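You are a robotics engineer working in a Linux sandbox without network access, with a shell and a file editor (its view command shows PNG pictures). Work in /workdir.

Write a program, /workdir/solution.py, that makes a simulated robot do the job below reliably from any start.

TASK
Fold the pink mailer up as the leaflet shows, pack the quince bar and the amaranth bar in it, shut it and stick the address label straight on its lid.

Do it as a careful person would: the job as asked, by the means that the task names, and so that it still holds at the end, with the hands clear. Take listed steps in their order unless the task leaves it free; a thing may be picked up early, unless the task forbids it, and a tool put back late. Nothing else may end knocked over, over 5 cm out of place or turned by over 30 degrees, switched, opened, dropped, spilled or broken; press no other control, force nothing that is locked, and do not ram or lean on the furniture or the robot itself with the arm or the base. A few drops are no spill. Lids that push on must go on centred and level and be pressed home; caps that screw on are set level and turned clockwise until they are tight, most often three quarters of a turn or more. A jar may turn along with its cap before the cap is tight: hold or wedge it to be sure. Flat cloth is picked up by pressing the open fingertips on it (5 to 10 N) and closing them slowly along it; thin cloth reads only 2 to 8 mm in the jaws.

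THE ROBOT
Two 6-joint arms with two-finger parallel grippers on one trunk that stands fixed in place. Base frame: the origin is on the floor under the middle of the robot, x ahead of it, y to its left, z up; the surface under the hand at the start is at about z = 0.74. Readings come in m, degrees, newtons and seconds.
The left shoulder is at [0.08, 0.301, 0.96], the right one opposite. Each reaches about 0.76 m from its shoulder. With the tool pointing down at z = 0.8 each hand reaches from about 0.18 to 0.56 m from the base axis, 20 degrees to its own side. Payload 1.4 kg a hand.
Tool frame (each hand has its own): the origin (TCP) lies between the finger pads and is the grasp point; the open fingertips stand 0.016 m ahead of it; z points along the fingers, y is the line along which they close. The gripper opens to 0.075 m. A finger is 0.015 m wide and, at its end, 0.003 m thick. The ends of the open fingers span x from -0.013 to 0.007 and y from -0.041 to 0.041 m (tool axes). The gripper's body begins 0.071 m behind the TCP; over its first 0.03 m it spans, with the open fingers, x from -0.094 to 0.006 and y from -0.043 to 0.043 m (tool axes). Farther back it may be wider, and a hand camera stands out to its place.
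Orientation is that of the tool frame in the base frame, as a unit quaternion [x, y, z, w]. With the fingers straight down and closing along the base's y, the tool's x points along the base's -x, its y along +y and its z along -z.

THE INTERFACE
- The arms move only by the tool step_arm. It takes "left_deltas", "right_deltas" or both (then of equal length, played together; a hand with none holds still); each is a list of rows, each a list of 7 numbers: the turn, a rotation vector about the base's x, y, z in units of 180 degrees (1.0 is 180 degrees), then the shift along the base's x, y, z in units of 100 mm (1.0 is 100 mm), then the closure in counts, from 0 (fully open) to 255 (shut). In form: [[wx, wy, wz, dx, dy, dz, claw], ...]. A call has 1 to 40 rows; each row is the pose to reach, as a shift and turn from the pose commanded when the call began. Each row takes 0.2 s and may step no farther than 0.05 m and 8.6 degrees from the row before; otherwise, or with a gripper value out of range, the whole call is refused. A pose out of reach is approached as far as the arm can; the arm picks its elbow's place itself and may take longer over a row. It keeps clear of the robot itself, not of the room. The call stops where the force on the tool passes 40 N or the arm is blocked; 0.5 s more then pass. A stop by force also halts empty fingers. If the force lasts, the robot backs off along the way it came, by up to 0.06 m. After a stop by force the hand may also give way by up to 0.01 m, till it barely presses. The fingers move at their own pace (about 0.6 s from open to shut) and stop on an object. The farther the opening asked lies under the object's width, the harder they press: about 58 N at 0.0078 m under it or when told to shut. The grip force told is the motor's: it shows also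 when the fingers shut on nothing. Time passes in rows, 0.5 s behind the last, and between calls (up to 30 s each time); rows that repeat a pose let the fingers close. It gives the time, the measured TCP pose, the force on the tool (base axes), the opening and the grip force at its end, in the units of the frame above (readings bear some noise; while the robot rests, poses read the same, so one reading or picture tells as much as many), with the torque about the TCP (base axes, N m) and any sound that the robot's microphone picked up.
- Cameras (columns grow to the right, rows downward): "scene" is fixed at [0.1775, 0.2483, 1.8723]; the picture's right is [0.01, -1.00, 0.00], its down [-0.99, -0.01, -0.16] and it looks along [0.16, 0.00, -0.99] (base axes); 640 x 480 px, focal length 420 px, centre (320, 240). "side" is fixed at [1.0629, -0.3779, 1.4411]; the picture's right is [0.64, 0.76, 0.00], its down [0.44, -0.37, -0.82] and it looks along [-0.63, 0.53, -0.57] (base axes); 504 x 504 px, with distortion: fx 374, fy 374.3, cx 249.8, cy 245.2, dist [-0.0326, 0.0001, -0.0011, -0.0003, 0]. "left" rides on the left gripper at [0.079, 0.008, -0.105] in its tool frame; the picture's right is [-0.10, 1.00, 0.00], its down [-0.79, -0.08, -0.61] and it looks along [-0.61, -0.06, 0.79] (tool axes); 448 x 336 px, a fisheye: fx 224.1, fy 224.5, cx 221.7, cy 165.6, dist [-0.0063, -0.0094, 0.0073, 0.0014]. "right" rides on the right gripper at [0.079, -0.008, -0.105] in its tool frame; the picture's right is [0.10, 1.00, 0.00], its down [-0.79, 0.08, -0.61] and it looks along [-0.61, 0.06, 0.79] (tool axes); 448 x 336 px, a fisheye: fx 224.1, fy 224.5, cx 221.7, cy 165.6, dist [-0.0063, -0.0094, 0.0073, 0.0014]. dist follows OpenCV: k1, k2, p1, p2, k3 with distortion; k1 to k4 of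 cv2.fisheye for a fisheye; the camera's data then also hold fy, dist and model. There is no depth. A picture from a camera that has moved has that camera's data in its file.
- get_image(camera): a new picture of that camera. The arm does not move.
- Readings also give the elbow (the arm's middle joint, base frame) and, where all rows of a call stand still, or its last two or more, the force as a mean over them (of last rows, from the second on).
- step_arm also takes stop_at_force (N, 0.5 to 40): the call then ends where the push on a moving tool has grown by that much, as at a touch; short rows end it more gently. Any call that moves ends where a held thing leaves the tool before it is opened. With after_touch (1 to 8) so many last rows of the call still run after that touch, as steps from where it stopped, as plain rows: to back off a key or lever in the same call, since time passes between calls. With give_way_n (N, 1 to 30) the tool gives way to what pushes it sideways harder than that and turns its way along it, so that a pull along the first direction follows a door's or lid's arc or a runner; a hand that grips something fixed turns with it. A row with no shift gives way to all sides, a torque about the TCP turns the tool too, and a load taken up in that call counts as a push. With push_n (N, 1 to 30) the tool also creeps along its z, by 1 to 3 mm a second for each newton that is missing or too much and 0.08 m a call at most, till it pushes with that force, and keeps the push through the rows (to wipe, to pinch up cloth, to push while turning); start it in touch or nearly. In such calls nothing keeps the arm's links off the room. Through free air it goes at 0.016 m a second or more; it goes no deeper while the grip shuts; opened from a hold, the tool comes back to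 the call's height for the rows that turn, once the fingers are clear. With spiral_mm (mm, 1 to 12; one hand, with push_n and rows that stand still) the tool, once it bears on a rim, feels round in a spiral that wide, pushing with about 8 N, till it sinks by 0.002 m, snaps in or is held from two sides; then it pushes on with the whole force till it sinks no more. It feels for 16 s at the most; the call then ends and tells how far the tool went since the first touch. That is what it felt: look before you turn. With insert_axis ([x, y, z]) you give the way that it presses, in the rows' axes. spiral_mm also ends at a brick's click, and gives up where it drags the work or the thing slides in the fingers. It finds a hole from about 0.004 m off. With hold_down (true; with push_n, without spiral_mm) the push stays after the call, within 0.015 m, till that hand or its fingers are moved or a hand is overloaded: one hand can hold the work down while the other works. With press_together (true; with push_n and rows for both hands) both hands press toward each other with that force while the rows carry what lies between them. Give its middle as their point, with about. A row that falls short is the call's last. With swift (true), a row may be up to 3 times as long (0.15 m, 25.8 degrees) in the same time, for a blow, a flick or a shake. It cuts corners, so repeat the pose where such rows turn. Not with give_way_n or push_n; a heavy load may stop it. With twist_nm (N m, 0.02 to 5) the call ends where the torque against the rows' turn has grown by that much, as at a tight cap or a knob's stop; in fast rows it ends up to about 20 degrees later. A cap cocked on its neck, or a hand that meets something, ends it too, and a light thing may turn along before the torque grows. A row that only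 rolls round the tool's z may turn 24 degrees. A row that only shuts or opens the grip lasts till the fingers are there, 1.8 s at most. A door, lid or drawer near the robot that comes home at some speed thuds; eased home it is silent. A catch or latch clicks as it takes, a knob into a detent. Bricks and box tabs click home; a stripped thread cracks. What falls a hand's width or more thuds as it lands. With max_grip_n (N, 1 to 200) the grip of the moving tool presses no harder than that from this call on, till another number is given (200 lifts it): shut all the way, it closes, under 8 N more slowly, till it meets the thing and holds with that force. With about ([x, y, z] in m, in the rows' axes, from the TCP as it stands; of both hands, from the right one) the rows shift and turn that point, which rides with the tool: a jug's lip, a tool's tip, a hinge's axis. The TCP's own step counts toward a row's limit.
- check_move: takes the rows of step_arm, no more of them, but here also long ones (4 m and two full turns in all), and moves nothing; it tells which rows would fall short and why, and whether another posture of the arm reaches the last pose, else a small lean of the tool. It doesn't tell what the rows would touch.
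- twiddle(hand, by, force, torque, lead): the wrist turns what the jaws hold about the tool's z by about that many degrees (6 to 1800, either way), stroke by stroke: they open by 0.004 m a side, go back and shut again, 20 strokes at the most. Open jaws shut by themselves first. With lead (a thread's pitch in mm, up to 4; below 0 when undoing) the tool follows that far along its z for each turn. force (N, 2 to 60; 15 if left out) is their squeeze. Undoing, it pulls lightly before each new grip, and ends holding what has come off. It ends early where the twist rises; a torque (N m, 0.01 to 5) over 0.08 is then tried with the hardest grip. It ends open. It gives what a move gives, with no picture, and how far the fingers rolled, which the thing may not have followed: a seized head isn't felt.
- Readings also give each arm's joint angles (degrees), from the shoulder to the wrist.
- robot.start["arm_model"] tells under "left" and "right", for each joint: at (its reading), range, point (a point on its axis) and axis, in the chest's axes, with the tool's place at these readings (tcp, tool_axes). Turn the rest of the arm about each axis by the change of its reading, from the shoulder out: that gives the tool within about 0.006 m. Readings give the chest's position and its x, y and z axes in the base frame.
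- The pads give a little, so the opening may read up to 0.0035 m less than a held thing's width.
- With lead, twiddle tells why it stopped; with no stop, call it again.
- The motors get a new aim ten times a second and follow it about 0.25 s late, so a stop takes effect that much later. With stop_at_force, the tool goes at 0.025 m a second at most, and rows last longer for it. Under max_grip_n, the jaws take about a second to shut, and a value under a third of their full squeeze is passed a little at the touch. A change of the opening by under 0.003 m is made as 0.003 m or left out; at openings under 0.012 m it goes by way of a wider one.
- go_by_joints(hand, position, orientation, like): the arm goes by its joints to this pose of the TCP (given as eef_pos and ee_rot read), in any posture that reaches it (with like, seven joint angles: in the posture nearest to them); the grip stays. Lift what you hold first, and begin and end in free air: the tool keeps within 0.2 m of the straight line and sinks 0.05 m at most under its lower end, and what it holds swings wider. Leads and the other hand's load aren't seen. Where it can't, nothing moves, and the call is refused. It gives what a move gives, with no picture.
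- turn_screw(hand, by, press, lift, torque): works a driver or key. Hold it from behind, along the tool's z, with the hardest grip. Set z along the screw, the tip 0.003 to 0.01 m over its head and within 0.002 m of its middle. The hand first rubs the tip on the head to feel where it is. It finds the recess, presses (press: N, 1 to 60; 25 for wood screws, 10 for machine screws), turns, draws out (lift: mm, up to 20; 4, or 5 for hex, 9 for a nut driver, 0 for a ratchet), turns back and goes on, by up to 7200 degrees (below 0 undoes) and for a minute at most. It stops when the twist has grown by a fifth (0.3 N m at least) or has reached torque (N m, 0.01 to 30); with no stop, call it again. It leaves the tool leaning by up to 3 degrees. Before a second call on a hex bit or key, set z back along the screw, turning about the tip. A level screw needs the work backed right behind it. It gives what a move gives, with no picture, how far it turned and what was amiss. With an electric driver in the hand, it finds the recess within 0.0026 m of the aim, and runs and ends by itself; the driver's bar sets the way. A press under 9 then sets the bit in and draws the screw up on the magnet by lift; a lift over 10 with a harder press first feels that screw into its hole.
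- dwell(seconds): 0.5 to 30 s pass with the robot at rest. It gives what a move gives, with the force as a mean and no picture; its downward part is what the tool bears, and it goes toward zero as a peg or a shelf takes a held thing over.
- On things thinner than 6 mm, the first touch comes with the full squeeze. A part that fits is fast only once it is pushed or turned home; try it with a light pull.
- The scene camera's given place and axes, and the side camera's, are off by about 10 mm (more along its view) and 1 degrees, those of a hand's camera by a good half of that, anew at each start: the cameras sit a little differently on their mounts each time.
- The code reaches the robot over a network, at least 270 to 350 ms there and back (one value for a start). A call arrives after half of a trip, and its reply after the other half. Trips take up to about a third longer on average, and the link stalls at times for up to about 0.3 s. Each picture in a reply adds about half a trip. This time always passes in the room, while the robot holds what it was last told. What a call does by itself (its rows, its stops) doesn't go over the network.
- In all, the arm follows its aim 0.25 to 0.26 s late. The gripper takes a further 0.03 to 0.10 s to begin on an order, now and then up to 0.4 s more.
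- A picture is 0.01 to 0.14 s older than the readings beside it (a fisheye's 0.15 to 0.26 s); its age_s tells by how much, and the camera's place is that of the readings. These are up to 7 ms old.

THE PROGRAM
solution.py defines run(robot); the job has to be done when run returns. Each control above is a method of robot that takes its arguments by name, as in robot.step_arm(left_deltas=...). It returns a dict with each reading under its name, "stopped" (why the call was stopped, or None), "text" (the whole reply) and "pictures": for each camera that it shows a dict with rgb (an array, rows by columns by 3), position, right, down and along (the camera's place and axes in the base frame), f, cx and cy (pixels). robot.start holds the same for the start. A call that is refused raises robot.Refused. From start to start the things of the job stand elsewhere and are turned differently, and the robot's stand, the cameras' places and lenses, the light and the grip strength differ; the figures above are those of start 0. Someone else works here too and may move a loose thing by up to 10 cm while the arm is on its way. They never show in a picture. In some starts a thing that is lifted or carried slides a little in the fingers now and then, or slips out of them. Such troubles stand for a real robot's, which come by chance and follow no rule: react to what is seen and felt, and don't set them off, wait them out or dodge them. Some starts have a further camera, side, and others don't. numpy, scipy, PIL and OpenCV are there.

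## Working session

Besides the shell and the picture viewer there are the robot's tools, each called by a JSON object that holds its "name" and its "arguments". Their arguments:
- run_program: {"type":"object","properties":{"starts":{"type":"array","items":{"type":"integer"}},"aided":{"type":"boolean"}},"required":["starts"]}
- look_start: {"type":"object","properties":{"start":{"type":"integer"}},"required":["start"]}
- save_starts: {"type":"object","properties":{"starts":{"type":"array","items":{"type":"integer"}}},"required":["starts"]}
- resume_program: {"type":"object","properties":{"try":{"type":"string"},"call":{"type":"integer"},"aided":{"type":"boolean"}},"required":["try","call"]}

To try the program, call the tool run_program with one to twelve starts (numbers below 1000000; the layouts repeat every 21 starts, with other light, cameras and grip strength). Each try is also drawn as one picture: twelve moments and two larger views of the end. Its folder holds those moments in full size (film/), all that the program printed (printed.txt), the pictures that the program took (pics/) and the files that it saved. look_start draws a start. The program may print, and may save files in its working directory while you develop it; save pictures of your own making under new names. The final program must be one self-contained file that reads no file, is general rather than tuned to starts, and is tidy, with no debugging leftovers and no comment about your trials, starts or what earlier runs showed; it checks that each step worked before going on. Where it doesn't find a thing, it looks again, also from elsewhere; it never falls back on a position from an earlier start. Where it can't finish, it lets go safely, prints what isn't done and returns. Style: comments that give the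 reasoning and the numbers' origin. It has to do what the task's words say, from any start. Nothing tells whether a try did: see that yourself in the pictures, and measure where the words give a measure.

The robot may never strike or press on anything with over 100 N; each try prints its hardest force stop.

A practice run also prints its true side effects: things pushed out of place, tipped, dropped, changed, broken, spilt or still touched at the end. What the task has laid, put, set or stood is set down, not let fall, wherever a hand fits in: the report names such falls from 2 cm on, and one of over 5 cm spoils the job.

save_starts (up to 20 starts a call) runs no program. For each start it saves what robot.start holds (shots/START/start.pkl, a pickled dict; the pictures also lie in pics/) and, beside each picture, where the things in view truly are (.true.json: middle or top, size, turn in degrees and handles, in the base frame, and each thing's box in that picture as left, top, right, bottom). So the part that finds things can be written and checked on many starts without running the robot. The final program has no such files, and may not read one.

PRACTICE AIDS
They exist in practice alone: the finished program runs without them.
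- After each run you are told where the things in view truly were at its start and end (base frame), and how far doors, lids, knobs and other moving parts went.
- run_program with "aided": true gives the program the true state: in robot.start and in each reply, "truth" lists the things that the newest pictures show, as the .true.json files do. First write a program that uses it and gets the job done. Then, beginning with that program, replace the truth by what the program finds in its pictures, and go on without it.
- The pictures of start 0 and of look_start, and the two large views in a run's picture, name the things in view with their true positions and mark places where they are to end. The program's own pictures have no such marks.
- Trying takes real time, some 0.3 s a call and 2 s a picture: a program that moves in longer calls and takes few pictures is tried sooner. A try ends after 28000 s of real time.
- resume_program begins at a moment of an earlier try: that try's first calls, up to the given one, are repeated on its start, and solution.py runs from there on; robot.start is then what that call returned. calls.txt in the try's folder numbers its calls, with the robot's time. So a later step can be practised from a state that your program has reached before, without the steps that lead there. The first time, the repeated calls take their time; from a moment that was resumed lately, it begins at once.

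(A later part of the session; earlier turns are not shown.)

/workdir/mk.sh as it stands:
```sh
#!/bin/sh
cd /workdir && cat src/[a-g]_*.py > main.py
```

```bash
cd /workdir && cat cfg.json && ./mk.sh && wc -l main.py && cat wrapper.py && cat dev.py | head -120
```

```text
{"tries":3}
1703 main.py
"""development wrapper"""
import sys, os, pickle, inspect, importlib, time, traceback
sys.path.insert(0,'/workdir')
import numpy as np, cv2
import main as M; importlib.reload(M)
import dev; importlib.reload(dev)
def run(robot): dev.run(robot)
"""logging around main.py: dev.log, pictures, job states for resume"""
import sys, os, pickle, inspect, time, traceback, json, glob
import numpy as np, cv2, main as M
from main import *
CFG=json.load(open('/workdir/cfg.json'))
NAMES={'front wall':'front','back wall':'back','lid':'lid','tuck flap':'tuck'}
for h in HANDS: NAMES.update({f'{h} outer wall':f'{h} outer',f'{h} wall top':f'{h} top',f'{h} inner wall':f'{h} inner',f'{h} front ear':f'{h} front ear',f'{h} back ear':f'{h} back ear',f'{h} lid wing':f'{h} wing'})
SHORT=lambda n: ''.join(w[0] for w in n.split()).upper() if ' ' in n else n
def where():
    return [(f.function,f.lineno) for f in inspect.stack(0) if f.filename.endswith('main.py') and f.function not in ('move','go','picture','wait','attempt','run','<lambda>','<listcomp>','<genexpr>')]
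class Spy:
    def __init__(s,r):
        s.r=r; s.Refused=r.Refused; s.start=r.start; s.n=CFG.get('call',0); s.log=open('dev.log','w'); s.T={}; s.shown={}; s.t=r.start['time']; s.take(r.start); s.job=None
    def say(s,*a): print(*a,file=s.log,flush=True)
    def take(s,d):
        s.t=d.get('time',s.t)
        for t in d.get('truth') or []:
            n=t['name']
            if n=='pink mailer': s.T['box']=(round(t['centre'][0]*1000),round(t['centre'][1]*1000),round(t['yaw']))+((f"tilt{t['tilt']}",) if t.get('tilt') else ())
            elif n[12:] in NAMES: s.T[NAMES[n[12:]]]=round(t['now'])
            elif n in BARS or n=='address label': s.T[n.split()[0] if n in BARS else 'label']=tuple(round(c*1000) for c in t['centre'])+(round(t['yaw']),)+((f"tilt{t['tilt']}",) if t.get('tilt') else ())
    def changes(s):
        out=[]
        for k,v in s.T.items():
            o=s.shown.get(k)
            big=o is None or (abs(v-o)>2 if not isinstance(v,tuple) else len(v)!=len(o) or any(abs(a-b)>1 if not isinstance(a,str) else a!=b for a,b in zip(v,o)))
            if big:
                if not(o is None and v==0): out.append(f'{SHORT(k)}={v}'.replace(' ',''))
                s.shown[k]=v
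        return ' '.join(out)
    def __getattr__(s,name):
        def call(**kw):
            w=where(); tag='<'.join(f'{a}:{b}' if i==0 else a for i,(a,b) in enumerate(w[:2]))
            try: d=getattr(s.r,name)(**kw)
            except s.Refused as e: s.say('REFUSED',tag,e); raise
            s.n+=1; s.take(d); x=[]
            if name=='step_arm':
                for h in HANDS:
                    if h+'_deltas' in kw:
                        j=s.job; old=j.reply; j.reply=d; p=j.tip(h); j.reply=old
                        x.append(h[0].upper()+str(np.round(j.on_box(p) if j.box else p*1000).astype(int).tolist()).replace(' ','')+f"w{d[h+'_width']*1000:.0f}f{np.linalg.norm(d[h+'_wrist_force']):.0f}")
            elif name=='get_image': x.append(kw['camera'])
            if d.get('stopped'): x.append('STOP '+str(d['stopped']))
            if d.get('heard'): x.append('HEARD '+str(d['heard']))
            if 'out of reach' in d['text']: x.append('REACH')
            s.say(s.n,f'{s.t:.0f}s',tag,*x,s.changes())
            if name=='get_image' and CFG.get('keep',True): s.last=d['pictures'][kw['camera']]
            return d
        return call
class Dev(Job):
    def look(s,guesses=None,*k):
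        super().look(guesses,*k); r=s.robot; T=r.T
        r.say('   look',{SHORT(k):round(v*1000) if k in 'xy' else round(v) for k,v in s.box.items() if k in PLACE or k in (guesses or {})},'true',T.get('box'),{SHORT(k):T.get(k) for k in guesses or {}})
    def calibrate(s,n):
        super().calibrate(n); r=s.robot
        r.say('   calibrated',[round(float(s.box[k]*m),1) for k,m in zip(PLACE,(1000,1000,1))],'true',r.T.get('box'),'views',len(s.calibration.views))
    def search(s,what,*a):
        f=super().search(what,*a); s.robot.say('   found',what,np.round(np.multiply(f,(1000,1000,1,100))).tolist()); return f
    def back_off(s):
        s.robot.say('   BACK OFF'); super().back_off()
    def attempt(s,name,step,tries=4):
        r=s.robot
        if s.skip and not name.startswith(s.skip): return True
        if s.until: return False
        s.skip=None
        st={k:v for k,v in s.__dict__.items() if k not in ('robot','reply','skip','until')}
        pickle.dump(st,open(f'state_{r.n}.pkl','wb')); r.say(f'== {name} (call {r.n})'); t=time.process_time()
        def logged():
            try: step()
            except Trouble as e: r.say('   TROUBLE',e,where()[:1],traceback.extract_tb(e.__traceback__)[-1].lineno); raise
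        ok=super().attempt(name,logged,CFG.get('tries',tries))
        s.until=bool(CFG.get('until')) and name.startswith(CFG['until'])
        return ok
def run(robot):
    spy=Spy(robot)
    def make(r):
        j=Dev(spy); spy.job=j; j.skip=CFG.get('step'); j.until=False
        if CFG.get('try'):
            j.__dict__.update(pickle.load(open(glob.glob(f"/workdir/runs/{CFG['try']}*")[0]+f"/state_{CFG['call']}.pkl",'rb')))
        return j
    M.Job=make
    try:
        if CFG.get('exp'):
            import importlib, exp; importlib.reload(exp); getattr(exp,CFG['exp'])(make(spy))
        else: M.run(spy)
    except Exception: spy.say(traceback.format_exc()); raise
    finally: M.Job=Job
```

```bash
cd /workdir && cat src/e_job.py
```

```text
# ----------------------------------------------------------------------------------------- the job

# The mailer's stations (x, y, yaw). At each, the hands reach the flaps in hand from both sides within
# their joints' ranges, and stay off the robot's chest and the label feeder on the right.
FOR_WALLS = (0.385, 0.08, 0)
FOR_SIDES = (0.385, 0.105, -90)
FOR_PACKING = (0.41, 0.08, -38)
FOR_LID = (0.4, 0.07, -81)

# The blank turns about the middle of its smallest enclosing circle (radius 245 mm). It is slid by two
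# fingertips that press on it, at spots well inside its outline.
HUB = np.array([0, 0.045, 0])
SPOTS = np.vstack([block(span(-66, 66, 23), span(-92, 200, 23)), block((-140, -115, 115, 140), (-30, 0, 30))])

# Left of y = 0.385 the bars are clear of the turning blank and of the hands that fold it. Their places
# there begin at both ends of the reach, so that the first bar leaves room for the second.
ASIDE = 0.385
BAR_PLACES = [(x / 100, y) for x in (53, 40, 54, 38, 51, 42, 36, 34, 32, 49, 44, 46) for y in (0.47, 0.45, 0.43, 0.5)]
LID_TOP = 71.5


class Bench(Arms):
    """Finds the things, and keeps track of the mailer."""

    def __init__(self, robot):
        super().__init__(robot)
        self.box = {}
        self.table = self.label = None

    def at(self, x, y, z=0):
        """A point of the mailer's frame (mm, z from the table) in the base frame."""
        origin, axes = box_pose(self.box)
        return origin + axes @ (x, y, z) / 1000

    def on_box(self, point):
        origin, axes = box_pose(self.box)
        return (point - origin) @ axes * 1000

    def along(self, x, y, z=0):
        return box_pose(self.box)[1] @ (x, y, z)

    def to(self, x, y, z, axes=None, gap=None, push=None):
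        return Aim(self.at(x, y, z), axes, gap, push)

    def tilted(self, azimuth, tilt, camera, side=1):
        """lean() in the mailer's frame; side = -1 gives the mirror image."""
        if side < 0:
            azimuth, camera = 180 - azimuth, 180 - camera
        return lean(self.box['yaw'] + azimuth, tilt, self.box['yaw'] + camera)

    def inside_table(self, point):
        return cv2.pointPolygonTest(self.table, (point[0] * 1000, point[1] * 1000), True) / 1000

    def off_feeder(self, tip, axes):
        """Whether a hand at this pose keeps 15 mm from the label and its feeder (144 x 120 mm in all)."""
        origin, turn = standing(*self.label[:3])
        x, y, z = ((np.vstack([BULK, ZERO]) @ axes.T + tip - origin) @ turn).T
        return not np.any((abs(x - 0.032) < 0.087) & (abs(y) < 0.075) & (z < FEEDER_TOP - TABLE + 0.015))

    def on_table(self, station):
        """The station, moved out if need be: the front wall, 52 mm off its middle, gets pressed down."""
        edge = 0.5 - self.inside_table((0.5, station[1]))
        return max(station[0], edge + 0.062), *station[1:]

    def place(self):
        return np.array([self.box[key] for key in PLACE])

    def off_station(self, station):
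        x, y, yaw = self.place() - station
        return np.hypot(x, y) > 0.012 or abs(wrap(yaw)) > 5

    def search(self, what, find, least, hands):
        """Looks for a thing with the scene camera, and then with the hands from several places."""
        self.park()
        found = find(self.picture('scene'))
        for hand, turn in itertools.product(hands, (0, -35, 35)):
            if found.score > least:
                break
            # From 0.26 m up, the fisheye sees all that this hand can reach; the lid stands 0.23 m high.
            axes = lean(turn, 15, turn + 180)
            self.go(hand, *self.swing(hand, Aim(shoulder(hand) + 0.33 * toward(turn) + 0.04 * Z, axes)), speed=0.2)
            found = find(self.picture(hand))
            self.park()
        if found.score <= least:
            raise Trouble(f'{what} is not to be found')
        return found

    def look(self, guesses=None, cameras=('scene',)):
        """Fits the mailer's place anew, and the folds in `guesses`, each from the best of its angles."""
        guesses = guesses or {}
        pictures = [self.picture(camera) for camera in cameras]

        def misfit(state):
            return np.mean([picture.misfit(state) for picture in pictures])

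        def fit(state):
            states = ({**state, 'base': 0, **dict(zip(guesses, angles))} for angles in itertools.product(*guesses.values()))
            return fit_mailer(pictures, min(states, key=misfit), PLACE + tuple(guesses))

        state = fit(self.box)
        if misfit(state) > 0.12:            # it has been pushed, or someone has moved it
            found = pictures[0].find_mailer(self.box, 0.15, 45)
            state = min(state, fit({**self.box, **dict(zip(PLACE, found))}), key=misfit)
        self.box = state

    def look_again(self):
        """With the hands at the mailer, makes sure that nobody has moved it while they came."""
        before = self.place()
        self.look()
        if self.off_station(before):
            raise Trouble('the mailer has been moved')
        self.box.update(zip(PLACE, before))

    def view_poses(self, hand, count, seed):
        """Varied poses, like those of the work, from which this hand's camera sees the blank's middle."""
        random, poses = np.random.default_rng(seed), []
        for _ in range(4000):
            middle = self.at(*random.uniform((-50, -10), (50, 90)))
            out = heading(hand, middle)
            roll = np.linspace(-90, 90, count)[len(poses)]
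            axes = lean(out + random.uniform(-100, 100), random.uniform(5, 48), out + 180 + roll)
            # The fingertips then lie in the picture's middle, and the blank's middle 20 degrees above.
            sight = axes @ (-0.31, 0, 0.95)
            tip = middle - sight * random.uniform(0.24, 0.3) + axes @ (-0.078, 0, 0.121)
            if sight[2] < -0.65 and tip[2] > FEEDER_TOP + 0.035 and tip[0] < 0.55 and self.reachable(hand, tip, axes):
                poses.append(Aim(tip, axes, OPEN))
                if len(poses) == count:
                    break
        return poses

    def calibrate(self, count):
        """Adds `count` views of the flat blank from each hand to the calibration."""
        self.park()
        before = self.picture('scene')
        views = [self.calibration.view('scene', before, self.box)]
        for hand in HANDS:
            for aim in self.view_poses(hand, count, len(self.calibration.views)):
                self.go(hand, *self.swing(hand, aim), STILL, speed=0.2)
                views.append(self.calibration.view(hand, self.picture(hand), self.box))
            self.go(hand, self.shifted(hand, 0.03 * Z), speed=0.2)
            self.park()
        views = [view for view in views if view]
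        if any(sum(view.camera == hand for view in views) < 3 for hand in HANDS):
            raise Trouble('the hands do not see the blank clearly')
        after = self.picture('scene')
        first, last = (picture.find_mailer(self.box, 0.15, 15) for picture in (before, after))
        if np.hypot(first.x - last.x, first.y - last.y) > 0.005 or abs(wrap(first.yaw - last.yaw)) > 1.5:
            raise Trouble('the blank was moved while the hands were viewing it')
        self.box = self.calibration.add(views, self.box)
        after.pose = self.calibration.camera_pose(after, self.calibration.errors['scene'])
        self.table = after.find_table()

    def back_off(self):
        """From wherever a step broke off: lets go, draws the fingers straight back and parks."""
        paths = {hand: [RELAX, Aim(gap=min(self.width(hand) + 12, OPEN)), STILL] for hand in HANDS}
        self.move(paths, max_grip_n=200)
        for hand in HANDS:
            way = [self.aim[hand]]
            while way[-1].tip[2] < TABLE + 0.14:
                way.append(self.raised(hand, way[-1], 0.008 * Z - 0.008 * way[-1].axes[:, 2] * (len(way) < 6)))
            outward = -0.1 * SIGN[hand] * Y * (SIGN[hand] * way[-1].tip[1] > -0.25)
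            self.go(hand, *way, self.raised(hand, way[-1], outward))
        self.park()
        for hand in HANDS:
            self.settle(hand)


class Job(Bench):
    """The steps. Each begins with the hands parked and a fresh look, so that it can be tried again."""

    def __init__(self, robot):
        super().__init__(robot)
        self.packed = []

    def attempt(self, name, step, tries=4):
        """Runs a step, backing off and starting it over after any trouble; tells whether it got done."""
        for _ in range(tries):
            try:
                step()
                return True
            except Trouble as trouble:
                print(f'Trouble while trying to {name}: {trouble}')
            for _ in range(3):
                try:
                    self.back_off()
                    break
                except Trouble as trouble:
                    print(f'Trouble while backing off: {trouble}')
        return False

    # ------------------------------------------------------------------------------- getting ready

    def survey(self):
        found = self.search('the blank', lambda picture: picture.find_mailer(
            {'x': 0.45, 'y': 0, 'yaw': 0}, 0.35, 180), 0.5, HANDS)
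        self.box = dict(zip(PLACE, found))
        self.calibrate(5)
        self.find_label()

    def find_label(self):
        self.label = self.search(
            'the label', lambda picture: picture.find_label((0.45, -0.3, 0), 0.35, 180), 0.78, [RIGHT])

    def find_bar(self, name):
        return self.search(f'the {name}', lambda picture: picture.find_bar(name, (0.45, 0.25), 0.45), 0.5, [LEFT])

    def bar_grip(self, bar, for_packing):
        """Tool axes that take a bar across its width, as upright as the reach allows, or None.

        Only a lean of 12 degrees along the bar fits between the mailer's walls.
        """
        tip = np.array([bar.x, bar.y, TABLE + 0.006])
        leans = [(0, 12)] if for_packing else itertools.product((0, 7, -7), (12, 22, 0, 32, -12, 42, -22))
        ends = sorted((bar.yaw, bar.yaw + 180), key=lambda end: abs(wrap(end - heading(LEFT, tip))))
        for (across, tilt), end in itertools.product(leans, ends):
            axes = rotation(toward(end) * across) @ lean(end, tilt, end + 180)
            if all(self.reachable(LEFT, tip + Z * up, axes, 6) for up in (0, 0.08)):
                return axes
        return None

    def rake_in(self, bar):
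        """Draws a bar that lies beyond the grip's reach 8 cm nearer, with the shut fingers behind it."""
        out = heading(LEFT, np.array(bar[:2]))
        behind = np.array([bar.x, bar.y, TABLE + 0.01]) + 0.062 * toward(out)
        axes = next((axes for axes in (lean(out, tilt, out + 180) for tilt in range(20, 60, 5))
                     if self.reachable(LEFT, behind + 0.04 * Z, axes, 3)), None)
        if axes is None:
            raise Trouble('a bar lies out of reach')
        self.go(LEFT, *self.swing(LEFT, Aim(behind + 0.04 * Z, axes, 0)), speed=0.2)
        self.go(LEFT, Aim(behind), Aim(behind - 0.11 * toward(out)), Aim(behind - 0.09 * toward(out) + 0.08 * Z),
                speed=0.06)

    def take_bar(self, name, bar, for_packing):
        """Grips a bar; gives the bar's yaw as the hand's camera saw it just before."""
        for _ in range(4):
            axes = self.bar_grip(bar, for_packing)
            if axes is None:
                raise Trouble(f'the {name} lies where the hand cannot take it')
            tip = np.array([bar.x, bar.y, TABLE + 0.006])
            self.go(LEFT, *self.swing(LEFT, Aim(tip + 0.08 * Z, axes, OPEN)), STILL, speed=0.2)
            seen = self.picture(LEFT).find_bar(name, bar, 0.14)
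            if seen.score < 0.4:
                raise Trouble(f'the {name} is no longer where it was')
            turn = wrap(2 * (seen.yaw - bar.yaw)) / 2
            settled = np.hypot(seen.x - bar.x, seen.y - bar.y) < 0.015 and abs(turn) < 6
            bar = seen
            if settled:
                break
        tip = np.array([bar.x, bar.y, TABLE + max(0.006, lowest(axes, OPEN) + 0.003)])
        self.go(LEFT, Aim(tip + 0.03 * Z, rotation(Z * turn) @ axes), Aim(tip), speed=0.07)
        self.go(LEFT, SHUT, STILL, STILL, STILL, max_grip_n=18)
        if not 41 < self.width(LEFT) < 50:
            raise Trouble(f'the jaws have not closed on the {name}')
        return bar

    def free_place(self, bar, held, others):
        """Where the hand that holds this bar at the aim `held` can lay it aside, and take it again."""
        for yaw, (x, y), end in itertools.product((0, 20, -20), BAR_PLACES, (0, 180)):
            there = Aim(np.array([x, y, held.tip[2]]), rotation(Z * (yaw + end - bar.yaw)) @ held.axes)
            roll = joints(LEFT, *there[:2])[5] - joints(LEFT, *held[:2])[5]
            if (self.inside_table((x, y)) > 0.028 and abs(roll) < 130 and self.reachable(LEFT, *there[:2], 6)
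                    and all(np.hypot(x - other.x, y - other.y) > 0.108 for other in others)
                    and self.lies_aside(Found(x + 0.01, y - 0.015, yaw, 1), ASIDE)):
                return there
        raise Trouble('there is no free place for a bar')

    def lies_aside(self, bar, limit):
        nearest = bar.y - np.abs(cos_sin(bar.yaw)) @ (0.023, 0.043)
        return nearest > limit and self.bar_grip(bar, True) is not None

    def set_aside(self, name, limit=ASIDE):
        """Leaves a bar left of y = limit, and so that it can be taken for packing."""
        for _ in range(5):
            bar = self.find_bar(name)
            if self.lies_aside(bar, limit):
                return bar
            if self.bar_grip(bar, False) is None:
                self.rake_in(bar)
                continue
            others = [self.find_bar(other) for other in BARS if other != name and other not in self.packed]
            bar = self.take_bar(name, bar, False)
            place, axes = self.free_place(bar, self.aim[LEFT], others)[:2]
            # 32 mm clears the other bar, and is no height to fall from.
            self.go(LEFT, self.shifted(LEFT, 0.032 * Z), speed=0.06)
            self.go(LEFT, *self.swing(LEFT, Aim(place + 0.032 * Z, axes)), Aim(place + 0.008 * Z), speed=0.12)
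            self.go(LEFT, Aim(place), Aim(gap=66), STILL, Aim(place + 0.08 * Z), speed=0.06, max_grip_n=200)
        raise Trouble(f'the {name} does not stay where it is put')

    def clear_table(self):
        for name in sorted(BARS, key=lambda name: -self.find_bar(name).y):
            self.set_aside(name)

    @cache
    def poking(self, hand, x, y):
        """The most upright tool axes for fingertips on the table at this place, or None."""
        point = np.array([x, y, TABLE])
        # The camera may have to dodge the feeder or the chest.
        for roll in (0, 25, -25, 50, -50) if self.inside_table(point) > 0.022 else ():
            axes = self.leaning(hand, point + 0.02 * Z, lean(0, 0, heading(hand, point) + 180 + roll))
            if axes is not None and axes[2, 2] < -0.91 and self.off_feeder(point, axes):
                return axes
        return None

    def blank_way(self, station):
        """The blank's places on its way: it turns only near the station, clear of feeder, bars and robot."""
        first = np.array([*self.at(*HUB * 1000)[:2], self.box['yaw']])
        turn = wrap(station[2] - first[2])
        last = np.array([*compose(standing(*station), (HUB, np.eye(3)))[0][:2], first[2] + turn])
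        corners = [first, last + (0.015, -0.01, -turn), last + (0.015, -0.01, 0), last]
        if abs(turn) < 15:
            del corners[1:3]
        hubs = [hub for a, b in zip(corners, corners[1:])
                for hub in np.linspace(a, b, int(max(abs(b - a) / (0.012, 0.012, 4))) + 2)[1:]]
        return [(*(hub[:2] - (rotation(Z * hub[2]) @ HUB)[:2]), hub[2]) for hub in [first, *hubs]]

    def plan_stroke(self, way):
        """Each hand's aims on the blank, from the pair of spots that gets farthest along the way."""
        tips = np.array([SPOTS @ axes.T + origin for origin, axes in (standing(*place) for place in way)])
        cells = np.round(tips[..., :2] / 0.02) * 0.02
        axes = {hand: [[self.poking(hand, *cell) for cell in row] for row in cells] for hand in HANDS}
        left, right = (np.array([[0 if a is None else -a[2, 2] for a in row] for row in axes[hand]]) for hand in HANDS)
        upright = left[:, :, None] * right[:, None, :]
        # Side by side, the hands need 0.19 m. Of equal pairs, the wider and more upright one is best.
        width = tips[:, :, None, 1] - tips[:, None, :, 1]
        possible = np.cumprod((upright > 0) & (width > 0.19), axis=0)
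        pair = np.unravel_index((possible * (upright + 0.3 * np.minimum(width, 0.26))).sum(0).argmax(), width.shape[1:])
        count = possible[:, pair[0], pair[1]].sum()
        if count < 2:
            raise Trouble('the hands cannot reach the blank')
        return {hand: [Aim(tips[k, spot] + Z * (CARD / 1000 + lowest(axes[hand][k][spot])), axes[hand][k][spot], 0)
                       for k in range(count)] for hand, spot in zip(HANDS, pair)}

    def bring_blank(self):
        """Slides and turns the flat blank to its first station, and calibrates there more finely."""
        station = self.on_table(FOR_WALLS)
        for _ in range(10):
            self.look()
            if not self.off_station(station):
                return self.calibrate(8)
            way = self.blank_way(station)
            aims = self.plan_stroke(way)
            self.move({hand: self.swing(hand, self.raised(hand, first, 0.1 * Z)) + [Aim(first.tip + 0.01 * Z, first.axes)]
                       for hand, (first, *_) in aims.items()}, speed=0.2)
            self.look_again()
            self.move({hand: [aims[hand][0], Aim(push=-10 * Z), STILL] for hand in HANDS}, speed=0.015)
            strokes = {}
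            for hand, stroke in aims.items():
                # The stroke keeps the height at which the card was felt. The card lags some 20 mm behind.
                felt, last = Z * (self.tip(hand) - stroke[0].tip), stroke[-1]
                onward = (last.tip - stroke[-5:][0].tip) * (1, 1, 0)
                onward *= 0.019 / max(np.linalg.norm(onward), 0.012)
                strokes[hand] = [Aim(aim.tip + felt, aim.axes, push=-6 * Z) for aim in stroke] + [
                    Aim(last.tip + felt + onward), RELAX, Aim(last.tip + felt + onward + 0.006 * Z)]
            self.move(strokes, speed=0.065)
            self.move({hand: [self.raised(hand, self.aim[hand], 0.1 * Z)] for hand in HANDS}, speed=0.15)
            self.park()
            self.box.update(zip(PLACE, way[len(aims[LEFT]) - 1]))
        raise Trouble('the blank does not come to its station')
```

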